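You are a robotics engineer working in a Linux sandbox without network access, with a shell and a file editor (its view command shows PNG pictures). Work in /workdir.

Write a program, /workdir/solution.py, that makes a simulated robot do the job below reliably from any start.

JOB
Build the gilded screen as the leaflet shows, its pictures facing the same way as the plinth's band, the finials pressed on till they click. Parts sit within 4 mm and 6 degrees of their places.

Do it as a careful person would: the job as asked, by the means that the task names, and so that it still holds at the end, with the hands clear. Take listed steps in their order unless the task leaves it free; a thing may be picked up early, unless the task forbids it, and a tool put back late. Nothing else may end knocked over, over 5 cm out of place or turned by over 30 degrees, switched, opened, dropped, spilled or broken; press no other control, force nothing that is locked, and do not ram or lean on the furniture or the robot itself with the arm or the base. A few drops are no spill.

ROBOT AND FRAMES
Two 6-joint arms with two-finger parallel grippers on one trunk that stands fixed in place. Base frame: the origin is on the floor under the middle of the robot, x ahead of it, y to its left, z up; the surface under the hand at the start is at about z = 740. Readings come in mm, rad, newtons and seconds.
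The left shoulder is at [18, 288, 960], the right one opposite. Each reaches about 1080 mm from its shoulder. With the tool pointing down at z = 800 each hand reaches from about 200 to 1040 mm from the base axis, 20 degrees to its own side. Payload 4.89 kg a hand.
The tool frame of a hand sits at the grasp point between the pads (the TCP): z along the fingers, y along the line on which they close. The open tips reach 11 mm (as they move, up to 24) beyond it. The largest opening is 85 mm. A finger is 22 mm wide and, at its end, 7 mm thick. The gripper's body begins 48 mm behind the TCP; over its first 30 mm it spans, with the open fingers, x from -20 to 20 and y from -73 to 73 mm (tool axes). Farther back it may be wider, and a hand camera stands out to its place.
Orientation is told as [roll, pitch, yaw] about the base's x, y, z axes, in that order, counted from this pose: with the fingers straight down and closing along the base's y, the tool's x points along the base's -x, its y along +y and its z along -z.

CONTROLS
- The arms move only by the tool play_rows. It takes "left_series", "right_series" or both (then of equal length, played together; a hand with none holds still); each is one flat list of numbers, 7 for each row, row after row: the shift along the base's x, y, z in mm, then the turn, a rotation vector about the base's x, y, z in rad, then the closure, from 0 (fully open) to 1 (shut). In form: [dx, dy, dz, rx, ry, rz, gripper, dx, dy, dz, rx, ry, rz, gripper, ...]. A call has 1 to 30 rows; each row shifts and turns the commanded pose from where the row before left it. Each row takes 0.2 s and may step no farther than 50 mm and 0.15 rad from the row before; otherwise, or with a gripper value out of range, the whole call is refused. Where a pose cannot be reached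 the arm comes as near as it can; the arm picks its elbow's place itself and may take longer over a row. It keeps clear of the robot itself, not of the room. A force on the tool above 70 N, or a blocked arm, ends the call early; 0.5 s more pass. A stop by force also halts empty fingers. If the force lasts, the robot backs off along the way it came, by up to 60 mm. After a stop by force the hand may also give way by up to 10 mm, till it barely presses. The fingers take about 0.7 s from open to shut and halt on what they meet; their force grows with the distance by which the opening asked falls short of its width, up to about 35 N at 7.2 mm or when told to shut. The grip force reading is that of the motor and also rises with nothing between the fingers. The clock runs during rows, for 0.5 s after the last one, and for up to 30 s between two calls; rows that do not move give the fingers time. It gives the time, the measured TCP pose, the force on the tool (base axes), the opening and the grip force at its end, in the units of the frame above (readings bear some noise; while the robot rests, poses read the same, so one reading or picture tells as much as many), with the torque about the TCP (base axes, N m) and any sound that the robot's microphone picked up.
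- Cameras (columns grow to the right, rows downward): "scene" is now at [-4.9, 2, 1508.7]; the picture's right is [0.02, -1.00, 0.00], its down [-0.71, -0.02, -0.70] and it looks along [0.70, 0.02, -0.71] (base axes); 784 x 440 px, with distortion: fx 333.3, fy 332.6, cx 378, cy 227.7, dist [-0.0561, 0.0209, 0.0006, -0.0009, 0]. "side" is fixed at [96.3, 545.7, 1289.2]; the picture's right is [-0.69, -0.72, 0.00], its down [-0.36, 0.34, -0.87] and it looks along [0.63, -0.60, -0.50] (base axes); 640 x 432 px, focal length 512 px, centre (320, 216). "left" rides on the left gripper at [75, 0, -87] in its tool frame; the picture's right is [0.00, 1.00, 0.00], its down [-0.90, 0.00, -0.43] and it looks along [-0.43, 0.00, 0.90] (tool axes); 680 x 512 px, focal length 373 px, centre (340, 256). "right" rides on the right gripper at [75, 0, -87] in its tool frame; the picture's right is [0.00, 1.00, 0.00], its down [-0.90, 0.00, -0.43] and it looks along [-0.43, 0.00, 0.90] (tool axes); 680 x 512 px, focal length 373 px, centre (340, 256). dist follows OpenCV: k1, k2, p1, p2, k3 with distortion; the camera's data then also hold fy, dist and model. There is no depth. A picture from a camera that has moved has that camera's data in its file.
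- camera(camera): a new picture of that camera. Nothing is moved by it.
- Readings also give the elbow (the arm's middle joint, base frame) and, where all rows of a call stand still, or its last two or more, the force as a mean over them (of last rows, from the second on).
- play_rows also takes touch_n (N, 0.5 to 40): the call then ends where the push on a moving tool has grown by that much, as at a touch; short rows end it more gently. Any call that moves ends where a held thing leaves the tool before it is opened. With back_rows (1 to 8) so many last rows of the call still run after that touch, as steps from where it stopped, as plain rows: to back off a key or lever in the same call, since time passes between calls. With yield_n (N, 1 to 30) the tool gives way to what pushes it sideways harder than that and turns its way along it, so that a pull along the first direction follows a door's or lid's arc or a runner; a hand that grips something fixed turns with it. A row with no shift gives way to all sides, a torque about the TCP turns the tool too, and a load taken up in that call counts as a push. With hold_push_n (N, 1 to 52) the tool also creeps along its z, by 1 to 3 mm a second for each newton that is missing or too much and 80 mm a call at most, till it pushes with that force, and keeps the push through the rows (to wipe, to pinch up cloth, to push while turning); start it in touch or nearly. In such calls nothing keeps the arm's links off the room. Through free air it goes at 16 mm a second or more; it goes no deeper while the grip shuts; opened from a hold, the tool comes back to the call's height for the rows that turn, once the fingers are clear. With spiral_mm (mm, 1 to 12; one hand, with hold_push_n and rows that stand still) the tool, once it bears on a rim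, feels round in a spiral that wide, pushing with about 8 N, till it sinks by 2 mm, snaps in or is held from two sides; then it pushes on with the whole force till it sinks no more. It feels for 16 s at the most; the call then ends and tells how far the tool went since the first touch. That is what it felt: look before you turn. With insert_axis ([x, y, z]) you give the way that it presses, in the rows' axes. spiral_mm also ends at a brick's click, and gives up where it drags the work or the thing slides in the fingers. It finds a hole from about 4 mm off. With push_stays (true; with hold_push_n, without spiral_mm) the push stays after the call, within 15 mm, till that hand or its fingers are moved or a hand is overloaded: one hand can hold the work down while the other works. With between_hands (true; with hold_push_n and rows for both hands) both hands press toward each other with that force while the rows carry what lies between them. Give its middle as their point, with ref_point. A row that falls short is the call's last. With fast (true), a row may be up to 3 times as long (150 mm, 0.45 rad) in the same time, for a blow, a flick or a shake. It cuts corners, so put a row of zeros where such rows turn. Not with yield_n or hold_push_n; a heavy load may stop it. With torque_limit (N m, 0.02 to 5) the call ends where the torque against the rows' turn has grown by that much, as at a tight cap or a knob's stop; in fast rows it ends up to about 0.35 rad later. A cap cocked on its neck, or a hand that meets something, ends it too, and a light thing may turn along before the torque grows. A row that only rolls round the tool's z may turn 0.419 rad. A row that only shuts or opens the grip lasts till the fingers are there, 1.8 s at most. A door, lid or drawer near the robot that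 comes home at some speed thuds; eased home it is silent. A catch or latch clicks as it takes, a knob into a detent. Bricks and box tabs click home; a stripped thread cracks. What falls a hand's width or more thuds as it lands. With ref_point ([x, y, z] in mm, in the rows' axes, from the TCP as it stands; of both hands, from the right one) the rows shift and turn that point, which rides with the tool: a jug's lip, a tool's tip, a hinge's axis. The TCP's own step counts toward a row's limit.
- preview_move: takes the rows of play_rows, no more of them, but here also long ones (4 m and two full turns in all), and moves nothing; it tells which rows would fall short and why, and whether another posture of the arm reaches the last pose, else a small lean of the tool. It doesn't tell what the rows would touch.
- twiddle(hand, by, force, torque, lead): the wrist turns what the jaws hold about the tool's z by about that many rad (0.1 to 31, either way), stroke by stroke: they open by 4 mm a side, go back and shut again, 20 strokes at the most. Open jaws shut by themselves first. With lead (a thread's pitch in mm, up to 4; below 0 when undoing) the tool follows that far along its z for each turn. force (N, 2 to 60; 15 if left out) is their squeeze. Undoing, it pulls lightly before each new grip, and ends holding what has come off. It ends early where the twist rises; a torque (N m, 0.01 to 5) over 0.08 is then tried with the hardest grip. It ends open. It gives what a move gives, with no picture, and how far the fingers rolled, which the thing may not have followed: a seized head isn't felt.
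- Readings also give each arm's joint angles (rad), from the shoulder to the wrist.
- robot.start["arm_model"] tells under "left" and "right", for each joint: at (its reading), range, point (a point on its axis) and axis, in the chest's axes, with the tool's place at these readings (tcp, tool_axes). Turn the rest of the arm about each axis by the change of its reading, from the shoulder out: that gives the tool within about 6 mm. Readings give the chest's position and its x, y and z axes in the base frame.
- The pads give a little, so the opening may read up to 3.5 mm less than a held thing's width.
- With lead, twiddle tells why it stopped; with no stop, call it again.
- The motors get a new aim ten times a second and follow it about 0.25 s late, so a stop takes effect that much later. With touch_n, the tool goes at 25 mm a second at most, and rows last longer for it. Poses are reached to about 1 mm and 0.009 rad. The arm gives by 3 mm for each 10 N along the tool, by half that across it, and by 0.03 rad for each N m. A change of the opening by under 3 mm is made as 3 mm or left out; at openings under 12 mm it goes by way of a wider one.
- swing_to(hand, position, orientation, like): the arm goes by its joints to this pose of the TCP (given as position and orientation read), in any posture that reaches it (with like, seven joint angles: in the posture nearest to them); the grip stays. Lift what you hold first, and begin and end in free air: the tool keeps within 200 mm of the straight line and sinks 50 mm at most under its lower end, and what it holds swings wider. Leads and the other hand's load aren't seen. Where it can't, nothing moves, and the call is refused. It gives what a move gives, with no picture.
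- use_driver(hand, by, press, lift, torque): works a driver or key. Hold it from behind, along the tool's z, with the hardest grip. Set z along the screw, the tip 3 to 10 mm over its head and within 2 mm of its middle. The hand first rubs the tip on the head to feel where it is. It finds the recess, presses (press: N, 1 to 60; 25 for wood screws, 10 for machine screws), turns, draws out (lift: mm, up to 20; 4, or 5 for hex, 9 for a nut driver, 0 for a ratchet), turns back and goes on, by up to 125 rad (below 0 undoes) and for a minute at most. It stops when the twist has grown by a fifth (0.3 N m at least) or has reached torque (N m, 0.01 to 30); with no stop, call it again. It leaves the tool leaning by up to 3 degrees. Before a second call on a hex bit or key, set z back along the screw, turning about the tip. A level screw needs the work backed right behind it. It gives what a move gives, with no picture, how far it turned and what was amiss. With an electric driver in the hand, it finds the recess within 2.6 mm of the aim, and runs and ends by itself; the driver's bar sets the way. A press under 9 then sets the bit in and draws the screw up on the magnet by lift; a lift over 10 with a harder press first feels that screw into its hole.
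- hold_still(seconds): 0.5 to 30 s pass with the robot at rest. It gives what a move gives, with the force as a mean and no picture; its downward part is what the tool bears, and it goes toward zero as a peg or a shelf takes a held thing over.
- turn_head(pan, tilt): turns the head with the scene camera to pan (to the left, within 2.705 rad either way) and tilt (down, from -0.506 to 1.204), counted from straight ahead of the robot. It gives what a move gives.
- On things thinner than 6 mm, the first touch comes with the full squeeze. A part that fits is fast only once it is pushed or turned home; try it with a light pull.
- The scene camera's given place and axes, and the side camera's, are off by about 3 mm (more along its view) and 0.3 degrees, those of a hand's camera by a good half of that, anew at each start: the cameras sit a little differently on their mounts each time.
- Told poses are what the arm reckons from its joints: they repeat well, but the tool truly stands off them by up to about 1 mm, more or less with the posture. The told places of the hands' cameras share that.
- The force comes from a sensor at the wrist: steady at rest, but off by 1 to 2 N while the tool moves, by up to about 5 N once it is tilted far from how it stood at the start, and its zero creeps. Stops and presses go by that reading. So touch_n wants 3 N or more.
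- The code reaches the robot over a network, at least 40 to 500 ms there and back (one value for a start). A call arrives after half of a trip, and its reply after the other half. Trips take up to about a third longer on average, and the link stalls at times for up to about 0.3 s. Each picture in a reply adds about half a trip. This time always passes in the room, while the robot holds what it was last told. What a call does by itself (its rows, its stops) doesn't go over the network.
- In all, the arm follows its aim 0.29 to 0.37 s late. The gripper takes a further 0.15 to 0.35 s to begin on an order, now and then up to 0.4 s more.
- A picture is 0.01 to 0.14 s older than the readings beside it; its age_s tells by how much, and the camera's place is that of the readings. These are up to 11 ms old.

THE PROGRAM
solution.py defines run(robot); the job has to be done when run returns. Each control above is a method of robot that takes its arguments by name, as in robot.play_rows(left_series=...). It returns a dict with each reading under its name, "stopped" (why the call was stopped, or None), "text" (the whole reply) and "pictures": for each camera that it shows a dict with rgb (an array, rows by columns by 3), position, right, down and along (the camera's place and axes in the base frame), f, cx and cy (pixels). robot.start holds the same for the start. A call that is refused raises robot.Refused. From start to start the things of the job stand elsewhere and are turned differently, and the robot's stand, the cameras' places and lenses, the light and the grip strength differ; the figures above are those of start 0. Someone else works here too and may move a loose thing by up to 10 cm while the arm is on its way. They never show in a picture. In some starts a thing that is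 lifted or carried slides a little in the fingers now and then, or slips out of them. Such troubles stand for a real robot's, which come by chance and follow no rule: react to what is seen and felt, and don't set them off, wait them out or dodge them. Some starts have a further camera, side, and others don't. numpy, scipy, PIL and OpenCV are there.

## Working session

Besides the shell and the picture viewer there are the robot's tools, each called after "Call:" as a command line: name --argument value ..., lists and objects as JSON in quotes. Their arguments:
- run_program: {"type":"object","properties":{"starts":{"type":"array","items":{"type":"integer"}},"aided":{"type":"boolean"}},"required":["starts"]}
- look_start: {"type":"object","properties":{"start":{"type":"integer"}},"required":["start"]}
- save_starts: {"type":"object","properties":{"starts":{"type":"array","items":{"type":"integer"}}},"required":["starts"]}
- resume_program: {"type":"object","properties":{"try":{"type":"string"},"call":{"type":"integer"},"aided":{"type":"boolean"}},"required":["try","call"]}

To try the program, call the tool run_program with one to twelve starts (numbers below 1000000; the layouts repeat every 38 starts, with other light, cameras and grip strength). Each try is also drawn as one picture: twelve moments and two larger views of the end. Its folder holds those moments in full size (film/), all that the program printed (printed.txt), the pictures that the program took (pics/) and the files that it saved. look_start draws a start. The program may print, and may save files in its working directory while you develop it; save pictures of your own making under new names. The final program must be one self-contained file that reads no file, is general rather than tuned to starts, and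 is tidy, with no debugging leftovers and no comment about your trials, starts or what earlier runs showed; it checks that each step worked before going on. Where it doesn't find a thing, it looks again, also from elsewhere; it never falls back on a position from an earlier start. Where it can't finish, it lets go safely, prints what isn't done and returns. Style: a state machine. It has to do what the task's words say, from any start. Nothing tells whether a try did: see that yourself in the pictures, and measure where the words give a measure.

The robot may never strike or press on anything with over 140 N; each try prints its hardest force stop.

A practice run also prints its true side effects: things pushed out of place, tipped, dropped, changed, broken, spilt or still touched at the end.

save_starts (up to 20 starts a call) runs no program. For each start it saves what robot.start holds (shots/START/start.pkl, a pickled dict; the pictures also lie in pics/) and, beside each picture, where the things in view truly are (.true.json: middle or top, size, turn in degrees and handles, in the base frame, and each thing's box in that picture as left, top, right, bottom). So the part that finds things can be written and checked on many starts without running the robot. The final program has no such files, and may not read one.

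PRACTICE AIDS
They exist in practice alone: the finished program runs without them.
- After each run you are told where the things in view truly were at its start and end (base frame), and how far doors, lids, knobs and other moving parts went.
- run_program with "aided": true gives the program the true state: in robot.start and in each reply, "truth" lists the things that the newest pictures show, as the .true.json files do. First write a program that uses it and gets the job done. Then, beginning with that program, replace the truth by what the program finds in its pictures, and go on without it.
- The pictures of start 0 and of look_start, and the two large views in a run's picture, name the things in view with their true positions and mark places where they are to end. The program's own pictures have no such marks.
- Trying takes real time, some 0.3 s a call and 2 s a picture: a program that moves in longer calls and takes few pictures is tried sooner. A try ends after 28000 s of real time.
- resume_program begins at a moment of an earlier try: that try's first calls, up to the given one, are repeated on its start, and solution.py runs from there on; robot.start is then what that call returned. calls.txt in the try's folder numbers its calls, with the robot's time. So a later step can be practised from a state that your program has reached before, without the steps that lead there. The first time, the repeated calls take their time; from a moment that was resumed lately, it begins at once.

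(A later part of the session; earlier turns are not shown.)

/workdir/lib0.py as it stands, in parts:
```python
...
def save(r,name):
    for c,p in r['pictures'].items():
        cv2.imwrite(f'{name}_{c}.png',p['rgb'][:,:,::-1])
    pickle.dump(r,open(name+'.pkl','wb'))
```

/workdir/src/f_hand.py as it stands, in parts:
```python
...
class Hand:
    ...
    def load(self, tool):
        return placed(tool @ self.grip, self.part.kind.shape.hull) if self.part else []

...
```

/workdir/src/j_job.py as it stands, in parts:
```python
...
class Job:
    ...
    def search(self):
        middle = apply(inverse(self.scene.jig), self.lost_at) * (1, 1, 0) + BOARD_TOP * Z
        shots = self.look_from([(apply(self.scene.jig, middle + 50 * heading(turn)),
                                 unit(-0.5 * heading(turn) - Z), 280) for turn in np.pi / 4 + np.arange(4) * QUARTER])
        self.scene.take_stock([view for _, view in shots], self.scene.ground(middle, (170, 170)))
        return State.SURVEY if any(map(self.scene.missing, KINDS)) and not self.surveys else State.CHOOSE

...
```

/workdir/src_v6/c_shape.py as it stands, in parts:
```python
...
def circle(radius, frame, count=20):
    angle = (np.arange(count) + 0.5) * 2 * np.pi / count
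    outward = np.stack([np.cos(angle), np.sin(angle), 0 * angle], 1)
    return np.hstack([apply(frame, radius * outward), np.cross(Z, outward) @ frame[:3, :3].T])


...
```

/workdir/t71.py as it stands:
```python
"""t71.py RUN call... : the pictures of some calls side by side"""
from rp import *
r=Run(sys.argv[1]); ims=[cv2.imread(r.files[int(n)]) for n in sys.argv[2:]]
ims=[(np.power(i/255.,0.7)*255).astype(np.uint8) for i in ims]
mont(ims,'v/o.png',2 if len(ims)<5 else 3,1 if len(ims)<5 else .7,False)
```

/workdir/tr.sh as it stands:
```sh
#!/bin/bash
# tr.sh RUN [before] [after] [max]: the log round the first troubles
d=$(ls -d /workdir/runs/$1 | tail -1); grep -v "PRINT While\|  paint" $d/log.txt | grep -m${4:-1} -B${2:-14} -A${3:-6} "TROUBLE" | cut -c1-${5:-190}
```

```bash
cd /workdir && for s in 119 120 149; do echo == $s; ./tr.sh 022_start$s 8 5 2; done; echo == 143; grep -v "PRINT\|  paint\|  follow\|  measure" runs/022_start143/log.txt | grep -B4 "TROUBLE" | cut -c1-170 | head -60
```

```text
== 119
   #627 r 2 rows [0.0 0.0 0.0]  -> [538.7 -333.5 822.8] F [1.2 0.4 1.0] w 7.7  
   #628 r 7 rows [0.0 0.0 40.0]  -> [538.9 -333.8 863.0] F [1.5 0.3 -0.4] w 7.7  
CARRY call 628 t 1574.9 real 2522
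   #629 r 11 rows [25.0 327.0 174.0]  -> [563.2 -6.4 1036.7] F [1.6 -0.4 0.1] w 7.7  
   #630 r 2 rows [22.0 18.0 -28.0]  -> [585.3 11.4 1009.3] F [1.1 0.4 0.1] w 7.7  
   #631 l 2 rows [0.0 0.0 0.0]  -> [441.1 589.9 1099.8] F [-0.2 -0.1 -0.5] w 85.1  
   #632 l 4 rows [0.0 0.0 90.0]  -> [441.2 589.8 1189.5] F [0.1 -0.5 -1.3] w 85.1  
   #633 l 30 rows [71.0 -621.0 -260.0]  -> [509.5 -19.8 933.4] F [-1.0 0.0 -0.9] w 85.1  
  TROUBLE the left hand fell short of its goal: None
RECOVER call 633 t 1597.8 real 2559
REPLAN call 633 t 1597.8 real 2559
  plan crest 0.0 cost 1.13 sink 0 from [-77.1 -344.3 12.9] [('right', 7.7, None, [0.0, 7.0, 54.7], [0.0, -0.26, -0.97])]
CARRY call 633 t 1597.8 real 2559
   #634 l 2 rows [2.0 -12.0 -4.0]  -> [509.5 -20.8 933.4] F [-0.8 0.1 -0.9] w 85.1  
== 120
   #575 camera {'camera': 'right'}
  measure 2 q 0.67 off [0.3 0.2 1.2 0.2 -0.5] moved [0.2 0.5 1.1 0.5 0.2 0.0] anchor [0.0 0.1] jig [664.2 -45.3 782.4 0.3] 1s
CHOOSE call 575 t 1390.0 real 2222
  plan finial 123.0 cost 3.66 sink 0 from [-162.3 -111.7 -20.8] [('left', 20.8, 42.8, [-17.0, 0.0, 20.5], [1.0, -0.0, 0.0])]
APPROACH call 575 t 1390.0 real 2226
   #576 r 17 rows [-189.0 -585.0 50.0]  -> [439.9 -590.1 1100.5] F [1.3 0.5 0.2] w 85.2  
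   #577 l 2 rows [0.0 0.0 0.0]  -> [578.0 -4.2 958.3] F [-2.2 -1.6 4.5] w 85.2  
   #578 l 16 rows [-89.0 -177.0 -120.0]  -> [549.2 -63.7 918.5] F [-1.0 -1.2 4.7] w 85.2  
  TROUBLE the left hand fell short of its goal: None
RECOVER call 578 t 1403.8 real 2238
CHOOSE call 578 t 1403.8 real 2238
  plan finial 123.0 cost 3.66 sink 0 from [-162.3 -111.7 -20.8] [('right', 20.8, 42.8, [-17.0, 0.0, 20.5], [1.0, -0.0, 0.0])]
APPROACH call 578 t 1403.8 real 2241
   #579 l 20 rows [-109.0 654.0 182.0]  -> [440.0 590.2 1101.0] F [-0.9 -0.5 0.7] w 85.2  
== 149
   #524 camera {'camera': 'right'}
  measure 2 q 0.63 off [0.3 -0.4 1.6 -0.1 0.2] moved [1.7 -0.5 0.3 -0.2 -0.1 0.0] anchor [-0.1 -0.5] jig [616.0 -93.6 782.1 0.3] 1s
CHOOSE call 524 t 1249.2 real 2022
  plan finial 123.0 cost 3.76 sink 0 from [-208.8 43.3 -32.4] [('left', 20.8, 42.8, [-17.4, 0.0, 22.7], [0.97, -0.0, -0.26])]
APPROACH call 524 t 1249.2 real 2033
   #525 r 13 rows [-210.0 -410.0 57.0]  -> [440.1 -590.6 1100.6] F [1.0 0.3 1.0] w 84.8  
   #526 l 2 rows [0.0 0.0 0.0]  -> [532.4 -219.8 981.9] F [-5.5 -4.5 3.9] w 85.2  
   #527 l 7 rows [-52.0 64.0 18.0]  -> [510.0 -193.4 989.3] F [-5.0 -4.6 3.2] w 85.2  
  TROUBLE the left hand fell short of its goal: None
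RECOVER call 527 t 1265.7 real 2047
CHOOSE call 527 t 1265.7 real 2047
  plan finial 123.0 cost 3.76 sink 0 from [-208.8 43.3 -32.4] [('right', 20.8, 42.8, [-17.4, 0.0, 22.7], [0.97, -0.0, -0.26])]
APPROACH call 527 t 1265.7 real 2060
   #528 l 21 rows [-70.0 783.0 111.0]  -> [440.5 590.0 1100.6] F [-1.0 0.1 0.4] w 85.2  
== 143
   #284 camera {'camera': 'left'}
GRASP call 284 t 635.2 real 1041
   #285 l 2 rows [0.0 -4.0 -1.0]  -> [842.4 268.1 812.5] F [0.3 0.9 0.7] w 31.9  
   #286 l 13 rows [2.0 -8.0 -34.0] {'touch_n': 5} -> [844.0 263.4 794.3] F [0.6 -0.1 0.6] w 31.7 stopped in row 9 (left hand): touch 
  TROUBLE the fingers met something beside the rail
--
   #294 camera {'camera': 'left'}
GRASP call 294 t 661.3 real 1073
   #295 l 2 rows [0.0 0.0 1.0]  -> [842.3 269.2 816.2] F [0.2 0.0 0.0] w 27.3  
   #296 l 13 rows [0.0 1.0 -34.0] {'touch_n': 5} -> [843.2 270.3 789.6] F [3.1 -0.5 -1.6] w 26.8 stopped in row 12 (left hand): touch 
  TROUBLE the fingers met something beside the rail
--
   #304 camera {'camera': 'left'}
GRASP call 304 t 690.3 real 1117
   #305 l 2 rows [-1.0 -1.0 0.0]  -> [842.4 267.4 810.9] F [0.5 0.4 0.2] w 27.3  
   #306 l 13 rows [0.0 0.0 -35.0] {'touch_n': 5} -> [843.3 267.5 790.7] F [1.7 0.1 -0.5] w 26.8 stopped in row 10 (left hand): touch 
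  TROUBLE the fingers met something beside the rail
--
   #314 camera {'camera': 'left'}
GRASP call 314 t 719.0 real 1165
   #315 l 2 rows [2.0 0.0 2.0]  -> [841.8 273.1 817.5] F [0.3 -0.4 -0.4] w 27.5  
   #316 l 14 rows [-1.0 1.0 -36.0] {'touch_n': 5} -> [840.8 274.0 794.7] F [0.4 -0.4 0.8] w 27.5 stopped in row 11 (left hand): touch 
  TROUBLE the fingers met something beside the rail
--
   #324 camera {'camera': 'left'}
GRASP call 324 t 748.1 real 1211
   #325 l 2 rows [1.0 3.0 2.0]  -> [842.2 272.6 813.7] F [0.2 -0.4 0.2] w 27.3  
   #326 l 13 rows [0.0 0.0 -35.0] {'touch_n': 5} -> [842.6 272.3 792.4] F [2.1 -0.6 0.0] w 26.8 stopped in row 10 (left hand): touch 
  TROUBLE the fingers met something beside the rail
--
   #334 camera {'camera': 'left'}
GRASP call 334 t 778.1 real 1274
   #335 l 2 rows [2.0 3.0 -2.0]  -> [840.9 274.4 812.0] F [0.1 -0.4 -0.1] w 26.8  
   #336 l 13 rows [0.0 -1.0 -34.0] {'touch_n': 5} -> [840.8 274.5 794.8] F [0.0 0.3 1.6] w 26.8 stopped in row 9 (left hand): touch 
  TROUBLE the fingers met something beside the rail
--
   #344 camera {'camera': 'left'}
GRASP call 344 t 808.2 real 1328
   #345 l 2 rows [0.0 0.0 1.0]  -> [842.1 268.6 811.7] F [0.5 0.3 -0.8] w 27.3  
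   #346 l 13 rows [0.0 0.0 -35.0] {'touch_n': 5} -> [843.1 268.6 791.0] F [2.3 -0.2 0.9] w 26.8 stopped in row 10 (left hand): touch 
  TROUBLE the fingers met something beside the rail
```

```bash
cd /workdir && python - <<'E'
import pickle
for s,n in ((119,633),(119,634),(120,578),(149,527)):
    d=pickle.load(open(f'runs/022_start{s}/rec.pkl','rb'))
    r=d['replies'][n-1][1]
    print(s,n,[l for l in r['text'].split('\n') if not l.startswith(('chest','head','time','left_torque','right_torque','left_fing','right_fing','left_wi','right_wi','left_wr','right_wr'))])
E
python t71.py 022_start123 259 260 267 269; cp v/o.png v/o1.png; python t71.py 022_start143 282 284 292 294
```

```text
119 633 ['left_position: [509.5, -19.8, 933.4]', 'left_orientation: [1.356, 0.825, -1.548]', 'left_joint angles: [0.897, 0.874, 0.0, 1.861, 4.006, 2.63, -2.145]', 'left_elbow: [258.0, 161.0, 1233.1]', "left hand out of reach, approached as far as the arm can: row 29 (row 29: the arm would meet the robot's body; short by 12.0 mm and 0.035 rad)", 'right_position: [585.5, 11.3, 1009.1]', 'right_orientation: [-0.003, -0.264, -1.567]', 'right_joint angles: [0.567, 0.553, 0.0, 1.18, 1.588, 1.791, 2.152]', 'right_elbow: [245.2, -294.0, 1320.9]', "left joints allow a turn about the tool's z of: [0.873, -5.061]"]
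119 634 ['left_position: [509.5, -20.8, 933.4]', 'left_orientation: [1.356, 0.825, -1.548]', 'left_joint angles: [0.899, 0.874, 0.0, 1.857, 4.004, 2.632, -2.145]', 'left_elbow: [258.0, 159.9, 1232.0]', "left hand out of reach, approached as far as the arm can: row 1 (row 1: the arm would meet the robot's body; short by 12.0 mm and 0.017 rad)", 'right_position: [585.5, 11.5, 1009.1]', 'right_orientation: [-0.003, -0.264, -1.567]', 'right_joint angles: [0.567, 0.555, 0.0, 1.18, 1.588, 1.791, 2.152]', 'right_elbow: [245.2, -294.0, 1320.9]', "left joints allow a turn about the tool's z of: [0.873, -5.061]"]
120 578 ['left_position: [549.2, -63.7, 918.5]', 'left_orientation: [-0.272, -1.218, 0.56]', 'left_joint angles: [0.89, 0.817, 0.0, 1.738, 3.403, 2.616, 0.752]', 'left_elbow: [249.9, 175.2, 1251.0]', "left hand out of reach, approached as far as the arm can: row 6 (row 6: the arm would meet the robot's body; short by 15.0 mm and 0.087 rad)", 'right_position: [440.1, -590.2, 1100.5]', 'right_orientation: [-0.002, -0.003, 0.0]', 'right_joint angles: [-0.749, -0.23, 0.0, 1.881, 1.655, 1.569, -0.749]', 'right_elbow: [-6.0, -349.0, 1373.9]', "left joints allow a turn about the tool's z of: [2.443, 0.0]"]
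149 527 ['left_position: [510.0, -193.4, 989.3]', 'left_orientation: [0.456, -1.071, -0.314]', 'left_joint angles: [1.031, 0.749, 0.0, 1.468, 2.833, 2.587, 0.641]', 'left_elbow: [202.1, 168.0, 1270.9]', "left hand out of reach, approached as far as the arm can: row 3 (row 3: the arm would meet the robot's body; short by 7.0 mm and 0.052 rad)", 'right_position: [440.0, -590.9, 1100.5]', 'right_orientation: [0.002, 0.004, 0.002]', 'right_joint angles: [-0.749, -0.225, 0.0, 1.876, 1.646, 1.573, -0.75]', 'right_elbow: [-5.2, -350.1, 1374.0]', "left joints allow a turn about the tool's z of: [2.269, 0.0]"]Traceback (most recent call last):
  File "/workdir/t71.py", line 3, in <module>
    r=Run(sys.argv[1]); ims=[cv2.imread(r.files[int(n)]) for n in sys.argv[2:]]
                                        ~~~~~~~^^^^^^^^
KeyError: 269
Traceback (most recent call last):
  File "/workdir/t71.py", line 3, in <module>
    r=Run(sys.argv[1]); ims=[cv2.imread(r.files[int(n)]) for n in sys.argv[2:]]
                                        ~~~~~~~^^^^^^^^
KeyError: 282
```

View /workdir/v/o1.png

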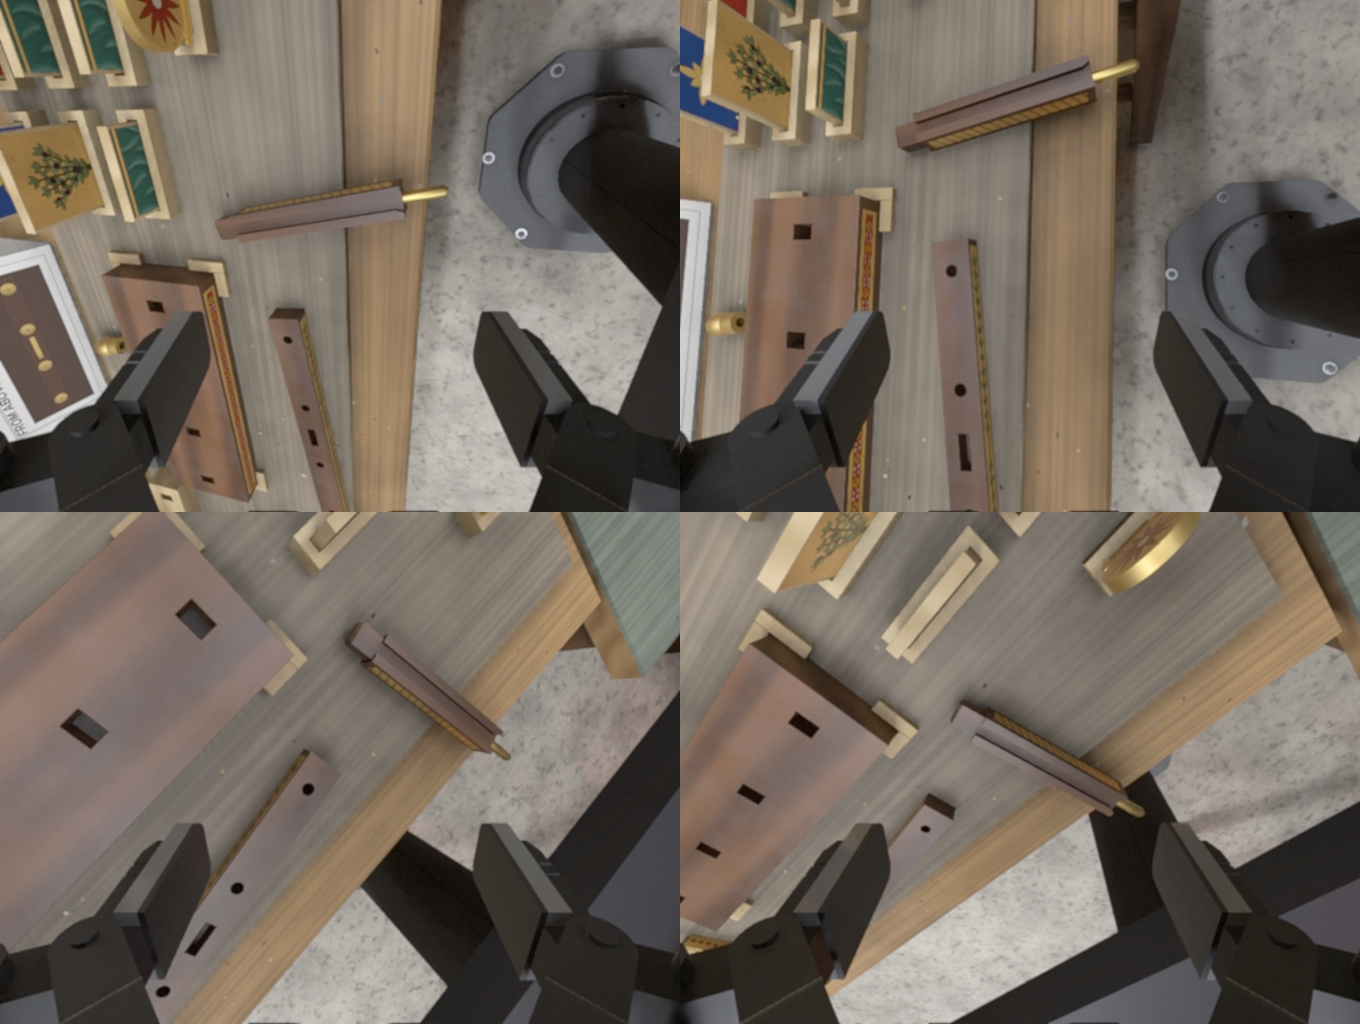

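```bash
cd /workdir && cat > t72.py <<'E'
import pickle,glob,re,numpy as np
np.set_printoptions(precision=2,suppress=True,linewidth=200)
ok=[]
for f in sorted(glob.glob('runs/0[12]*/rec.pkl')):
    try: d=pickle.load(open(f,'rb'))
    except Exception as e: continue
    for i,(n,r) in enumerate(d['replies']):
        if n!='play_rows': continue
        m=re.search(r'(left|right) hand out of reach.*',r['text'])
        if m:
            print(f[5:-8],i+1,m.group(1),np.array(r[m.group(1)+'_joint angles']),m.group(0)[m.group(0).find('('):][:110])
        else:
            for s in ('left','right'): ok.append([s=='left']+list(r[s+'_joint angles']))
ok=np.unique(np.round(np.array(ok),2),axis=0); np.save('v/okq.npy',ok)
print(len(ok)); 
for s in (1,0):
    o=ok[ok[:,0]==s][:,1:]; print('left' if s else 'right',o.min(0),o.max(0))
    k=np.abs(o[:,5]-1.571)>0.95; print(o[k][np.argsort(o[k][:,6])][:, 3:])
E
python t72.py | cut -c1-220 | head -150
```

```text
010_start0 74 left [ 0.91  1.14  0.    1.25  3.68  2.64 -2.14] (row 14: the arm would meet the robot's body; short by 7.0 mm and 0.017 rad)
011_start0 54 left [ 0.91  1.15  0.    1.25  3.68  2.64 -2.15] (row 29: the arm would meet the robot's body; short by 6.0 mm and 0.017 rad)
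013_start0 66 left [0.9  0.73 0.   1.94 2.9  2.57 1.29] (row 14: the arm would meet the robot's body; short by 6.0 mm and 0.017 rad)
016_start1 214 left [ 0.91  1.14  0.    1.26  3.68  2.64 -2.15] (row 14: the arm would meet the robot's body; short by 7.0 mm and 0.017 rad)
016_start1 418 left [ 0.91  1.14  0.    1.25  3.68  2.65 -2.15] (row 14: the arm would meet the robot's body; short by 7.0 mm and 0.017 rad)
016_start5 746 right [-0.46  0.34  0.    0.04  0.38  1.56 -0.46] (row 4: joint 3 at its end (1 is at the shoulder); short by 5.0 mm and 0.0 rad)
016_start5 748 right [-0.46  0.35  0.    0.03  0.38  1.56 -0.46] (row 1: joint 3 at its end (1 is at the shoulder); short by 13.0 mm and 0.0 rad)
016_start5 750 right [-0.46  0.35  0.    0.03  0.38  1.56 -0.46] (row 1: joint 3 at its end (1 is at the shoulder); short by 13.0 mm and 0.0 rad)
016_start5 752 right [-0.46  0.35  0.    0.02  0.37  1.56 -0.46] (row 1: joint 3 at its end (1 is at the shoulder); short by 13.0 mm and 0.0 rad)
016_start5 754 right [-0.46  0.35  0.    0.02  0.37  1.56 -0.46] (row 1: joint 3 at its end (1 is at the shoulder); short by 13.0 mm and 0.0 rad)
016_start5 756 right [-0.46  0.35  0.    0.02  0.37  1.56 -0.46] (row 1: joint 3 at its end (1 is at the shoulder); short by 13.0 mm and 0.0 rad)
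016_start5 758 right [-0.46  0.35  0.    0.02  0.37  1.56 -0.46] (row 1: joint 3 at its end (1 is at the shoulder); short by 13.0 mm and 0.0 rad)
016_start5 760 right [-0.46  0.34  0.    0.02  0.38  1.56 -0.46] (row 1: joint 3 at its end (1 is at the shoulder); short by 13.0 mm and 0.0 rad)
016_start5 762 right [-0.46  0.34  0.    0.02  0.38  1.56 -0.46] (row 1: joint 3 at its end (1 is at the shoulder); short by 13.0 mm and 0.0 rad)
016_start5 764 right [-0.46  0.34  0.    0.02  0.38  1.56 -0.46] (row 1: joint 3 at its end (1 is at the shoulder); short by 13.0 mm and 0.0 rad)
016_start5 766 right [-0.46  0.34  0.    0.02  0.38  1.56 -0.46] (row 1: joint 3 at its end (1 is at the shoulder); short by 13.0 mm and 0.0 rad)
016_start5 768 right [-0.46  0.34  0.    0.02  0.38  1.56 -0.46] (row 1: joint 3 at its end (1 is at the shoulder); short by 13.0 mm and 0.0 rad)
016_start8 658 left [0.21 0.83 0.   2.38 4.77 1.78 0.01] (row 4: joint 4 at its end (1 is at the shoulder); short by 16.0 mm and 0.017 rad)
016_start8 660 left [0.23 0.82 0.   2.4  4.76 1.8  0.01] (row 1: joint 4 at its end (1 is at the shoulder); short by 8.0 mm and 0.0 rad)
016_start8 662 left [0.24 0.81 0.   2.41 4.76 1.81 0.01] (row 1: joint 4 at its end (1 is at the shoulder); short by 8.0 mm and 0.0 rad)
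016_start8 664 left [0.24 0.81 0.   2.42 4.77 1.82 0.01] (row 1: joint 4 at its end (1 is at the shoulder); short by 8.0 mm and 0.0 rad)
016_start8 666 left [0.26 0.8  0.   2.44 4.77 1.83 0.01] (row 1: joint 4 at its end (1 is at the shoulder); short by 8.0 mm and 0.0 rad)
016_start8 668 left [0.27 0.79 0.   2.45 4.76 1.85 0.02] (row 1: joint 4 at its end (1 is at the shoulder); short by 8.0 mm and 0.0 rad)
016_start8 670 left [0.28 0.78 0.   2.46 4.77 1.86 0.02] (row 1: joint 4 at its end (1 is at the shoulder); short by 8.0 mm and 0.0 rad)
016_start8 672 left [0.29 0.78 0.   2.48 4.76 1.87 0.02] (row 1: joint 4 at its end (1 is at the shoulder); short by 8.0 mm and 0.0 rad)
016_start8 674 left [0.3  0.76 0.   2.5  4.76 1.88 0.02] (row 1: joint 4 at its end (1 is at the shoulder); short by 7.0 mm and 0.0 rad)
016_start8 676 left [0.33 0.75 0.   2.52 4.76 1.92 0.03] (row 2: joint 4 at its end (1 is at the shoulder); short by 15.0 mm and 0.017 rad)
016_start8 678 left [0.35 0.73 0.   2.55 4.76 1.94 0.04] (row 2: joint 4 at its end (1 is at the shoulder); short by 15.0 mm and 0.017 rad)
016_start8 680 left [0.39 0.72 0.   2.57 4.75 1.99 0.04] (row 2: joint 4 at its end (1 is at the shoulder); short by 15.0 mm and 0.0 rad)
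016_start8 682 left [0.42 0.71 0.   2.59 4.77 2.02 0.05] (row 2: joint 4 at its end (1 is at the shoulder); short by 15.0 mm and 0.0 rad)
016_start8 684 left [0.46 0.69 0.   2.62 4.77 2.06 0.06] (row 2: joint 4 at its end (1 is at the shoulder); short by 8.0 mm and 0.017 rad)
016_start8 686 left [0.54 0.67 0.   2.66 4.77 2.15 0.07] (row 3: joint 4 at its end (1 is at the shoulder); short by 15.0 mm and 0.017 rad)
016_start8 688 left [0.74 0.64 0.   2.72 4.76 2.35 0.13] (row 5: the arm would meet the robot's body; short by 11.0 mm and 0.0 rad)
016_start9 233 left [0.18 0.54 0.   0.07 0.61 1.56 1.76] (row 4: joint 3 at its end (1 is at the shoulder); short by 9.0 mm and 0.0 rad)
016_start9 235 left [0.18 0.56 0.   0.02 0.58 1.56 1.76] (row 1: joint 3 at its end (1 is at the shoulder); short by 13.0 mm and 0.0 rad)
016_start9 237 left [0.18 0.53 0.   0.08 0.62 1.56 1.76] (row 1: joint 3 at its end (1 is at the shoulder); short by 13.0 mm and 0.0 rad)
016_start9 239 left [0.18 0.54 0.   0.06 0.61 1.56 1.76] (row 1: joint 3 at its end (1 is at the shoulder); short by 13.0 mm and 0.0 rad)
016_start9 241 left [0.18 0.56 0.   0.02 0.59 1.56 1.76] (row 1: joint 3 at its end (1 is at the shoulder); short by 13.0 mm and 0.0 rad)
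016_start9 243 left [0.18 0.56 0.   0.02 0.59 1.56 1.76] (row 1: joint 3 at its end (1 is at the shoulder); short by 13.0 mm and 0.0 rad)
016_start9 245 left [0.18 0.54 0.   0.04 0.6  1.57 1.76] (row 1: joint 3 at its end (1 is at the shoulder); short by 13.0 mm and 0.0 rad)
016_start9 247 left [0.18 0.54 0.   0.04 0.6  1.57 1.76] (row 1: joint 3 at its end (1 is at the shoulder); short by 13.0 mm and 0.0 rad)
016_start9 249 left [0.18 0.55 0.   0.02 0.59 1.57 1.76] (row 1: joint 3 at its end (1 is at the shoulder); short by 13.0 mm and 0.0 rad)
016_start9 251 left [0.18 0.55 0.   0.02 0.59 1.56 1.76] (row 1: joint 3 at its end (1 is at the shoulder); short by 13.0 mm and 0.0 rad)
016_start9 253 left [0.18 0.54 0.   0.02 0.59 1.56 1.76] (row 1: joint 3 at its end (1 is at the shoulder); short by 13.0 mm and 0.0 rad)
017_start11 485 left [ 1.01  0.81  0.    1.61  3.15  2.62 -1.67] (row 28: the arm would meet the robot's body; short by 12.0 mm and 0.017 rad)
017_start18 614 left [ 0.89  0.92  0.    1.85  4.06  2.62 -2.15] (row 12: the arm would meet the robot's body; short by 11.0 mm and 0.017 rad)
017_start18 817 left [ 0.9   0.88  0.    1.85  4.01  2.63 -2.15] (row 29: the arm would meet the robot's body; short by 9.0 mm and 0.017 rad)
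017_start18 828 left [ 0.9   0.88  0.    1.85  4.01  2.63 -2.15] (row 1: the arm would meet the robot's body; short by 6.0 mm and 0.017 rad)
018_start27 755 left [0.83 0.46 0.   1.87 1.94 2.57 1.28] (row 19: the arm would meet the robot's body; short by 12.0 mm and 0.122 rad)
022_start119 633 left [ 0.9   0.87  0.    1.86  4.01  2.63 -2.15] (row 29: the arm would meet the robot's body; short by 12.0 mm and 0.035 rad)
022_start119 634 left [ 0.9   0.87  0.    1.86  4.    2.63 -2.15] (row 1: the arm would meet the robot's body; short by 12.0 mm and 0.017 rad)
022_start120 578 left [0.89 0.82 0.   1.74 3.4  2.62 0.75] (row 6: the arm would meet the robot's body; short by 15.0 mm and 0.087 rad)
022_start138 447 left [ 0.91  1.13  0.    1.28  3.67  2.64 -2.14] (row 15: the arm would meet the robot's body; short by 13.0 mm and 0.035 rad)
022_start149 527 left [1.03 0.75 0.   1.47 2.83 2.59 0.64] (row 3: the arm would meet the robot's body; short by 7.0 mm and 0.052 rad)
17472
left [-1.15 -0.7   0.    0.02 -0.24  0.47 -2.92] [1.06 1.26 0.   2.72 4.77 2.66 2.95]
[[ 1.3   3.44  2.56 -2.79]
 [ 1.3   3.44  2.57 -2.79]
 [ 1.3   3.41  2.56 -2.78]
 ...
 [ 2.18  2.83  0.57  2.45]
 [ 2.18  2.83  0.56  2.45]
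 [ 1.85  4.1   2.55  2.57]]
right [-1.17 -0.72  0.    0.02  0.37  0.49 -2.96] [1.17 1.25 0.   2.46 4.48 2.69 2.89]
[[ 1.8   4.03  2.55 -2.22]
 [ 1.78  4.1   2.55 -2.22]
 [ 1.05  3.62  2.61 -2.18]
 [ 0.98  1.57  0.62 -2.12]
 [ 2.    3.7   2.53 -1.22]
 [ 2.2   3.82  2.53 -1.21]
 [ 1.98  3.68  2.54 -1.21]
 [ 1.99  3.68  2.53 -1.21]
 [ 1.9   3.7   2.53 -1.21]
 [ 1.91  3.71  2.53 -1.21]
 [ 1.66  3.54  2.54 -1.2 ]
 [ 1.99  3.68  2.53 -1.2 ]
 [ 1.83  3.62  2.56 -1.18]
 [ 1.4   3.38  2.54 -1.18]
 [ 1.6   3.49  2.56 -1.18]
 [ 1.6   3.49  2.56 -1.18]
 [ 1.4   3.39  2.54 -1.18]
 [ 1.83  3.62  2.56 -1.18]
 [ 1.7   3.49  2.57 -1.17]
 [ 1.92  3.61  2.56 -1.17]
 [ 1.36  3.35  2.55 -1.17]
 [ 1.36  3.34  2.55 -1.17]
 [ 1.79  3.59  2.57 -1.16]
 [ 1.88  3.57  2.59 -1.16]
 [ 2.    3.72  2.58 -1.16]
 [ 1.79  3.59  2.58 -1.16]
 [ 1.79  3.58  2.58 -1.16]
 [ 1.88  3.58  2.58 -1.15]
 [ 1.79  3.57  2.58 -1.15]
 [ 1.88  3.58  2.58 -1.15]
 [ 2.08  3.68  2.59 -1.15]
 [ 1.79  3.58  2.58 -1.15]
 [ 1.88  3.56  2.58 -1.15]
 [ 1.88  3.56  2.58 -1.15]
 [ 2.08  3.68  2.58 -1.14]
 [ 2.08  3.66  2.58 -1.14]
 [ 1.79  3.57  2.58 -1.14]
 [ 1.88  3.56  2.58 -1.14]
 [ 2.    3.7   2.58 -1.14]
 [ 1.88  3.57  2.58 -1.14]
 [ 2.    3.7   2.58 -1.14]
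 [ 1.52  3.42  2.59 -1.14]
 [ 1.62  3.42  2.59 -1.14]
 [ 1.26  3.27  2.58 -1.14]
 [ 2.    3.69  2.58 -1.14]
 [ 1.52  3.41  2.59 -1.14]
 [ 1.71  3.52  2.61 -1.13]
 [ 1.53  3.41  2.58 -1.13]
 [ 1.7   3.49  2.61 -1.12]
 [ 2.05  3.64  2.62 -1.12]
 [ 1.8   3.51  2.61 -1.12]
 [ 1.79  3.49  2.62 -1.11]
 [ 1.08  3.13  2.62 -1.1 ]
 [ 1.8   3.48  2.62 -1.1 ]
 [ 1.93  3.6   2.62 -1.1 ]
 [ 1.8   3.47  2.62 -1.1 ]
 [ 1.07  3.13  2.62 -1.1 ]
 [ 2.01  3.58  2.62 -1.09]
 [ 1.62  3.42  2.63 -1.09]
 [ 1.36  3.28  2.63 -1.09]
 [ 1.88  3.57  2.64 -1.09]
 [ 2.05  3.6   2.62 -1.09]
 [ 1.36  3.27  2.63 -1.09]
 [ 1.88  3.56  2.63 -1.08]
 [ 1.72  3.41  2.64 -1.08]
 [ 1.97  3.56  2.64 -1.08]
 [ 1.62  3.41  2.64 -1.08]
 [ 1.62  3.42  2.63 -1.08]
 [ 1.96  3.55  2.64 -1.08]
 [ 1.72  3.42  2.63 -1.08]
 [ 2.01  3.57  2.63 -1.07]
 [ 1.96  3.53  2.65 -1.06]
 [ 1.71  3.4   2.64 -1.06]
 [ 1.72  3.4   2.65 -1.06]
 [ 1.3   1.    0.59 -1.04]
 [ 1.29  1.    0.59 -1.04]
 [ 1.3   1.    0.59 -1.04]
 [ 1.51  2.69  2.53 -0.71]
 [ 1.5   2.69  2.54 -0.7 ]
 [ 1.67  2.63  2.53 -0.7 ]
 [ 1.67  2.63  2.54 -0.69]
 [ 1.67  2.64  2.54 -0.69]
 [ 2.13  3.22  2.56 -0.63]
 [ 2.3   3.12  2.56 -0.6 ]
 [ 2.38  2.84  2.57 -0.56]
 [ 2.43  3.37  2.57 -0.56]
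```

```bash
cd /workdir && cat > t73.py <<'E'
import numpy as np, matplotlib; matplotlib.use('Agg')
E
python -c "import matplotlib" 2>&1; cat > t73.py <<'E'
import numpy as np,cv2
ok=np.load('v/okq.npy')
bad=np.array([[0.91,1.14,0,1.25,3.68,2.64,-2.14],[0.9,0.73,0,1.94,2.9,2.57,1.29],[0.74,0.64,0,2.72,4.76,2.35,0.13],[1.01,0.81,0,1.61,3.15,2.62,-1.67],[0.89,0.92,0,1.85,4.06,2.62,-2.15],[0.9,0.88,0,1.85,4.01,2.63,-2.15],[0.83,0.46,0,1.87,1.94,2.57,1.28],[0.89,0.82,0,1.74,3.4,2.62,0.75],[1.03,0.75,0,1.47,2.83,2.59,0.64]])
ims=[]
for (a,b) in ((0,1),(0,3),(5,6),(5,4)):
    im=np.full((450,600,3),255,np.uint8)
    lo=np.array([0.3 if a==0 else 2.2,ok[:,1+b].min()]); hi=np.array([1.25 if a==0 else 2.8,ok[:,1+b].max()])
    P=lambda q:tuple(int(v) for v in ((q[[a,b]]-lo)/(hi-lo)*[590,440]+5))
    for o in ok: cv2.circle(im,P(o[1:]),2,(255,100,0) if o[0] else (0,180,0),-1)
    for q in bad: cv2.circle(im,P(q),5,(0,0,255),2)
    cv2.putText(im,f'q{a} {lo[0]}..{hi[0]} vs q{b} {lo[1]:.1f}..{hi[1]:.1f}',(200,20),0,.6,0)
    ims.append(im)
cv2.imwrite('v/o.png',np.vstack([np.hstack(ims[:2]),np.hstack(ims[2:])]))
E
python t73.py
```

```text
Traceback (most recent call last):
  File "<string>", line 1, in <module>
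    import matplotlib
ModuleNotFoundError: No module named 'matplotlib'
```

View /workdir/v/o.png

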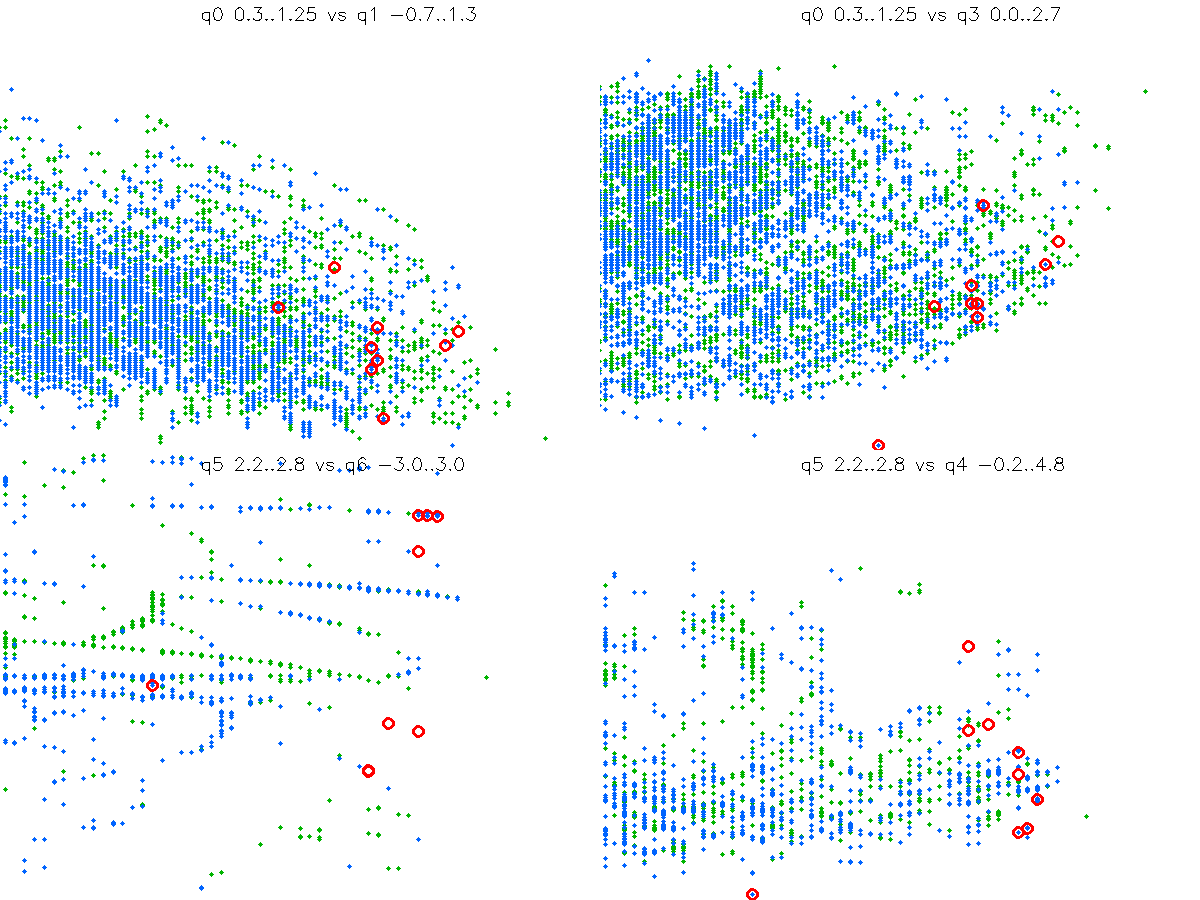

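```bash
cd /workdir && grep -n "camera" runs/022_start123/log.txt | sed -n '/#259/,/#271/p' | cut -c1-60; grep "camera" runs/022_start143/log.txt | sed -n '/#2[78][0-9]/p'; python t71.py 022_start123 259 260 267 270 ; cp v/o.png v/o1.png; python t71.py 022_start143 284 294
```

```text
462:   #259 camera {'camera': 'left'}
463:   #260 camera {'camera': 'right'}
473:   #267 camera {'camera': 'left'}
476:   #270 camera {'camera': 'right'}
483:   #273 camera {'camera': 'left'}
485:   #275 camera {'camera': 'left'}
488:   #278 camera {'camera': 'left'}
490:   #280 camera {'camera': 'left'}
512:   #284 camera {'camera': 'left'}
514:   #286 camera {'camera': 'left'}
516:   #288 camera {'camera': 'left'}
518:   #290 camera {'camera': 'left'}
520:   #292 camera {'camera': 'left'}
522:   #294 camera {'camera': 'left'}
524:   #296 camera {'camera': 'left'}
526:   #298 camera {'camera': 'left'}
528:   #300 camera {'camera': 'left'}
530:   #302 camera {'camera': 'left'}
533:   #305 camera {'camera': 'left'}
535:   #307 camera {'camera': 'left'}
538:   #310 camera {'camera': 'right'}
540:   #312 camera {'camera': 'right'}
542:   #314 camera {'camera': 'right'}
544:   #316 camera {'camera': 'right'}
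547:   #319 camera {'camera': 'right'}
549:   #321 camera {'camera': 'right'}
551:   #323 camera {'camera': 'scene'}
622:   #325 camera {'camera': 'left'}
624:   #327 camera {'camera': 'left'}
626:   #329 camera {'camera': 'left'}
628:   #331 camera {'camera': 'left'}
630:   #333 camera {'camera': 'left'}
632:   #335 camera {'camera': 'left'}
634:   #337 camera {'camera': 'left'}
636:   #339 camera {'camera': 'left'}
639:   #342 camera {'camera': 'left'}
641:   #344 camera {'camera': 'left'}
643:   #346 camera {'camera': 'left'}
645:   #348 camera {'camera': 'left'}
648:   #351 camera {'camera': 'right'}
650:   #353 camera {'camera': 'right'}
653:   #356 camera {'camera': 'right'}
655:   #358 camera {'camera': 'right'}
657:   #360 camera {'camera': 'right'}
659:   #362 camera {'camera': 'right'}
661:   #364 camera {'camera': 'scene'}
736:   #368 camera {'camera': 'right'}
741:   #371 camera {'camera': 'right'}
756:   #380 camera {'camera': 'right'}
757:   #381 camera {'camera': 'left'}
761:   #384 camera {'camera': 'right'}
762:   #385 camera {'camera': 'left'}
772:   #391 camera {'camera': 'right'}
773:   #392 camera {'camera': 'left'}
784:   #398 camera {'camera': 'left'}
790:   #402 camera {'camera': 'left'}
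806:   #413 camera {'camera': 'left'}
807:   #414 camera {'camera': 'right'}
810:   #416 camera {'camera': 'left'}
811:   #417 camera {'camera': 'right'}
821:   #423 camera {'camera': 'left'}
822:   #424 camera {'camera': 'right'}
834:   #431 camera {'camera': 'left'}
840:   #434 camera {'camera': 'left'}
856:   #444 camera {'camera': 'left'}
857:   #445 camera {'camera': 'right'}
860:   #447 camera {'camera': 'left'}
861:   #448 camera {'camera': 'right'}
871:   #454 camera {'camera': 'left'}
872:   #455 camera {'camera': 'right'}
883:   #461 camera {'camera': 'left'}
889:   #464 camera {'camera': 'left'}
907:   #475 camera {'camera': 'left'}
908:   #476 camera {'camera': 'right'}
911:   #478 camera {'camera': 'left'}
912:   #479 camera {'camera': 'right'}
922:   #485 camera {'camera': 'left'}
923:   #486 camera {'camera': 'right'}
934:   #492 camera {'camera': 'left'}
939:   #494 camera {'camera': 'left'}
960:   #507 camera {'camera': 'right'}
962:   #509 camera {'camera': 'right'}
964:   #511 camera {'camera': 'right'}
966:   #513 camera {'camera': 'right'}
982:   #517 camera {'camera': 'right'}
988:   #520 camera {'camera': 'right'}
1003:   #529 camera {'camera': 'right'}
1004:   #530 camera {'camera': 'left'}
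1007:   #532 camera {'camera': 'right'}
1008:   #533 camera {'camera': 'left'}
1021:   #542 camera {'camera': 'right'}
1022:   #543 camera {'camera': 'left'}
1029:   #548 camera {'camera': 'left'}
1033:   #552 camera {'camera': 'right'}
1042:   #556 camera {'camera': 'right'}
1048:   #559 camera {'camera': 'right'}
1063:   #568 camera {'camera': 'right'}
1064:   #569 camera {'camera': 'left'}
1073:   #572 camera {'camera': 'right'}
1074:   #573 camera {'camera': 'left'}
1079:   #576 camera {'camera': 'right'}
1080:   #577 camera {'camera': 'left'}
1092:   #584 camera {'camera': 'right'}
1093:   #585 camera {'camera': 'left'}
1102:   #589 camera {'camera': 'left'}
1107:   #592 camera {'camera': 'left'}
1123:   #603 camera {'camera': 'left'}
1124:   #604 camera {'camera': 'right'}
1127:   #606 camera {'camera': 'left'}
1128:   #607 camera {'camera': 'right'}
1140:   #615 camera {'camera': 'left'}
1141:   #616 camera {'camera': 'right'}
1150:   #620 camera {'camera': 'right'}
1156:   #623 camera {'camera': 'right'}
1171:   #632 camera {'camera': 'right'}
1172:   #633 camera {'camera': 'left'}
1176:   #635 camera {'camera': 'right'}
1177:   #636 camera {'camera': 'left'}
1188:   #643 camera {'camera': 'right'}
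1189:   #644 camera {'camera': 'left'}
1198:   #648 camera {'camera': 'left'}
1203:   #651 camera {'camera': 'left'}
1221:   #661 camera {'camera': 'left'}
1223:   #663 camera {'camera': 'left'}
1225:   #665 camera {'camera': 'left'}
1227:   #667 camera {'camera': 'left'}
1245:   #672 camera {'camera': 'right'}
1250:   #675 camera {'camera': 'right'}
1264:   #684 camera {'camera': 'right'}
1265:   #685 camera {'camera': 'left'}
1269:   #688 camera {'camera': 'right'}
1270:   #689 camera {'camera': 'left'}
1282:   #696 camera {'camera': 'right'}
1283:   #697 camera {'camera': 'left'}
1294:   #702 camera {'camera': 'right'}
1306:   #705 camera {'camera': 'right'}
1326:   #713 camera {'camera': 'right'}
1327:   #714 camera {'camera': 'left'}
1331:   #716 camera {'camera': 'right'}
1332:   #717 camera {'camera': 'left'}
1345:   #724 camera {'camera': 'right'}
1346:   #725 camera {'camera': 'left'}
1355:   #729 camera {'camera': 'left'}
1374:   #736 camera {'camera': 'right'}
1387:   #740 camera {'camera': 'right'}
1409:   #750 camera {'camera': 'right'}
1410:   #751 camera {'camera': 'left'}
1413:   #753 camera {'camera': 'right'}
1414:   #754 camera {'camera': 'left'}
1425:   #760 camera {'camera': 'right'}
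1426:   #761 camera {'camera': 'left'}
1438:   #767 camera {'camera': 'left'}
1452:   #772 camera {'camera': 'left'}
1478:   #785 camera {'camera': 'left'}
1480:   #787 camera {'camera': 'left'}
1482:   #789 camera {'camera': 'left'}
1487:   #794 camera {'camera': 'right'}
1494:   #797 camera {'camera': 'left'}
1506:   #800 camera {'camera': 'left'}
1526:   #808 camera {'camera': 'left'}
1527:   #809 camera {'camera': 'right'}
1530:   #811 camera {'camera': 'left'}
1531:   #812 camera {'camera': 'right'}
1542:   #818 camera {'camera': 'left'}
1543:   #819 camera {'camera': 'right'}
1551:   #822 camera {'camera': 'right'}
1563:   #825 camera {'camera': 'right'}
1588:   #837 camera {'camera': 'left'}
1590:   #839 camera {'camera': 'left'}
1592:   #841 camera {'camera': 'left'}
1597:   #846 camera {'camera': 'right'}
1604:   #849 camera {'camera': 'left'}
1617:   #853 camera {'camera': 'left'}
1638:   #862 camera {'camera': 'left'}
1639:   #863 camera {'camera': 'right'}
1642:   #865 camera {'camera': 'left'}
1643:   #866 camera {'camera': 'right'}
1657:   #875 camera {'camera': 'left'}
1658:   #876 camera {'camera': 'right'}
1668:   #883 camera {'camera': 'left'}
1670:   #885 camera {'camera': 'left'}
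1687:   #898 camera {'camera': 'left'}
1688:   #899 camera {'camera': 'right'}
1696:   #902 camera {'camera': 'left'}
1701:   #905 camera {'camera': 'left'}
1716:   #915 camera {'camera': 'left'}
1717:   #916 camera {'camera': 'right'}
1720:   #918 camera {'camera': 'left'}
1721:   #919 camera {'camera': 'right'}
1732:   #925 camera {'camera': 'left'}
1733:   #926 camera {'camera': 'right'}
1745:   #933 camera {'camera': 'left'}
1747:   #935 camera {'camera': 'left'}
   #275 camera {'camera': 'right'}
   #276 camera {'camera': 'left'}
   #281 camera {'camera': 'left'}
   #284 camera {'camera': 'left'}
```

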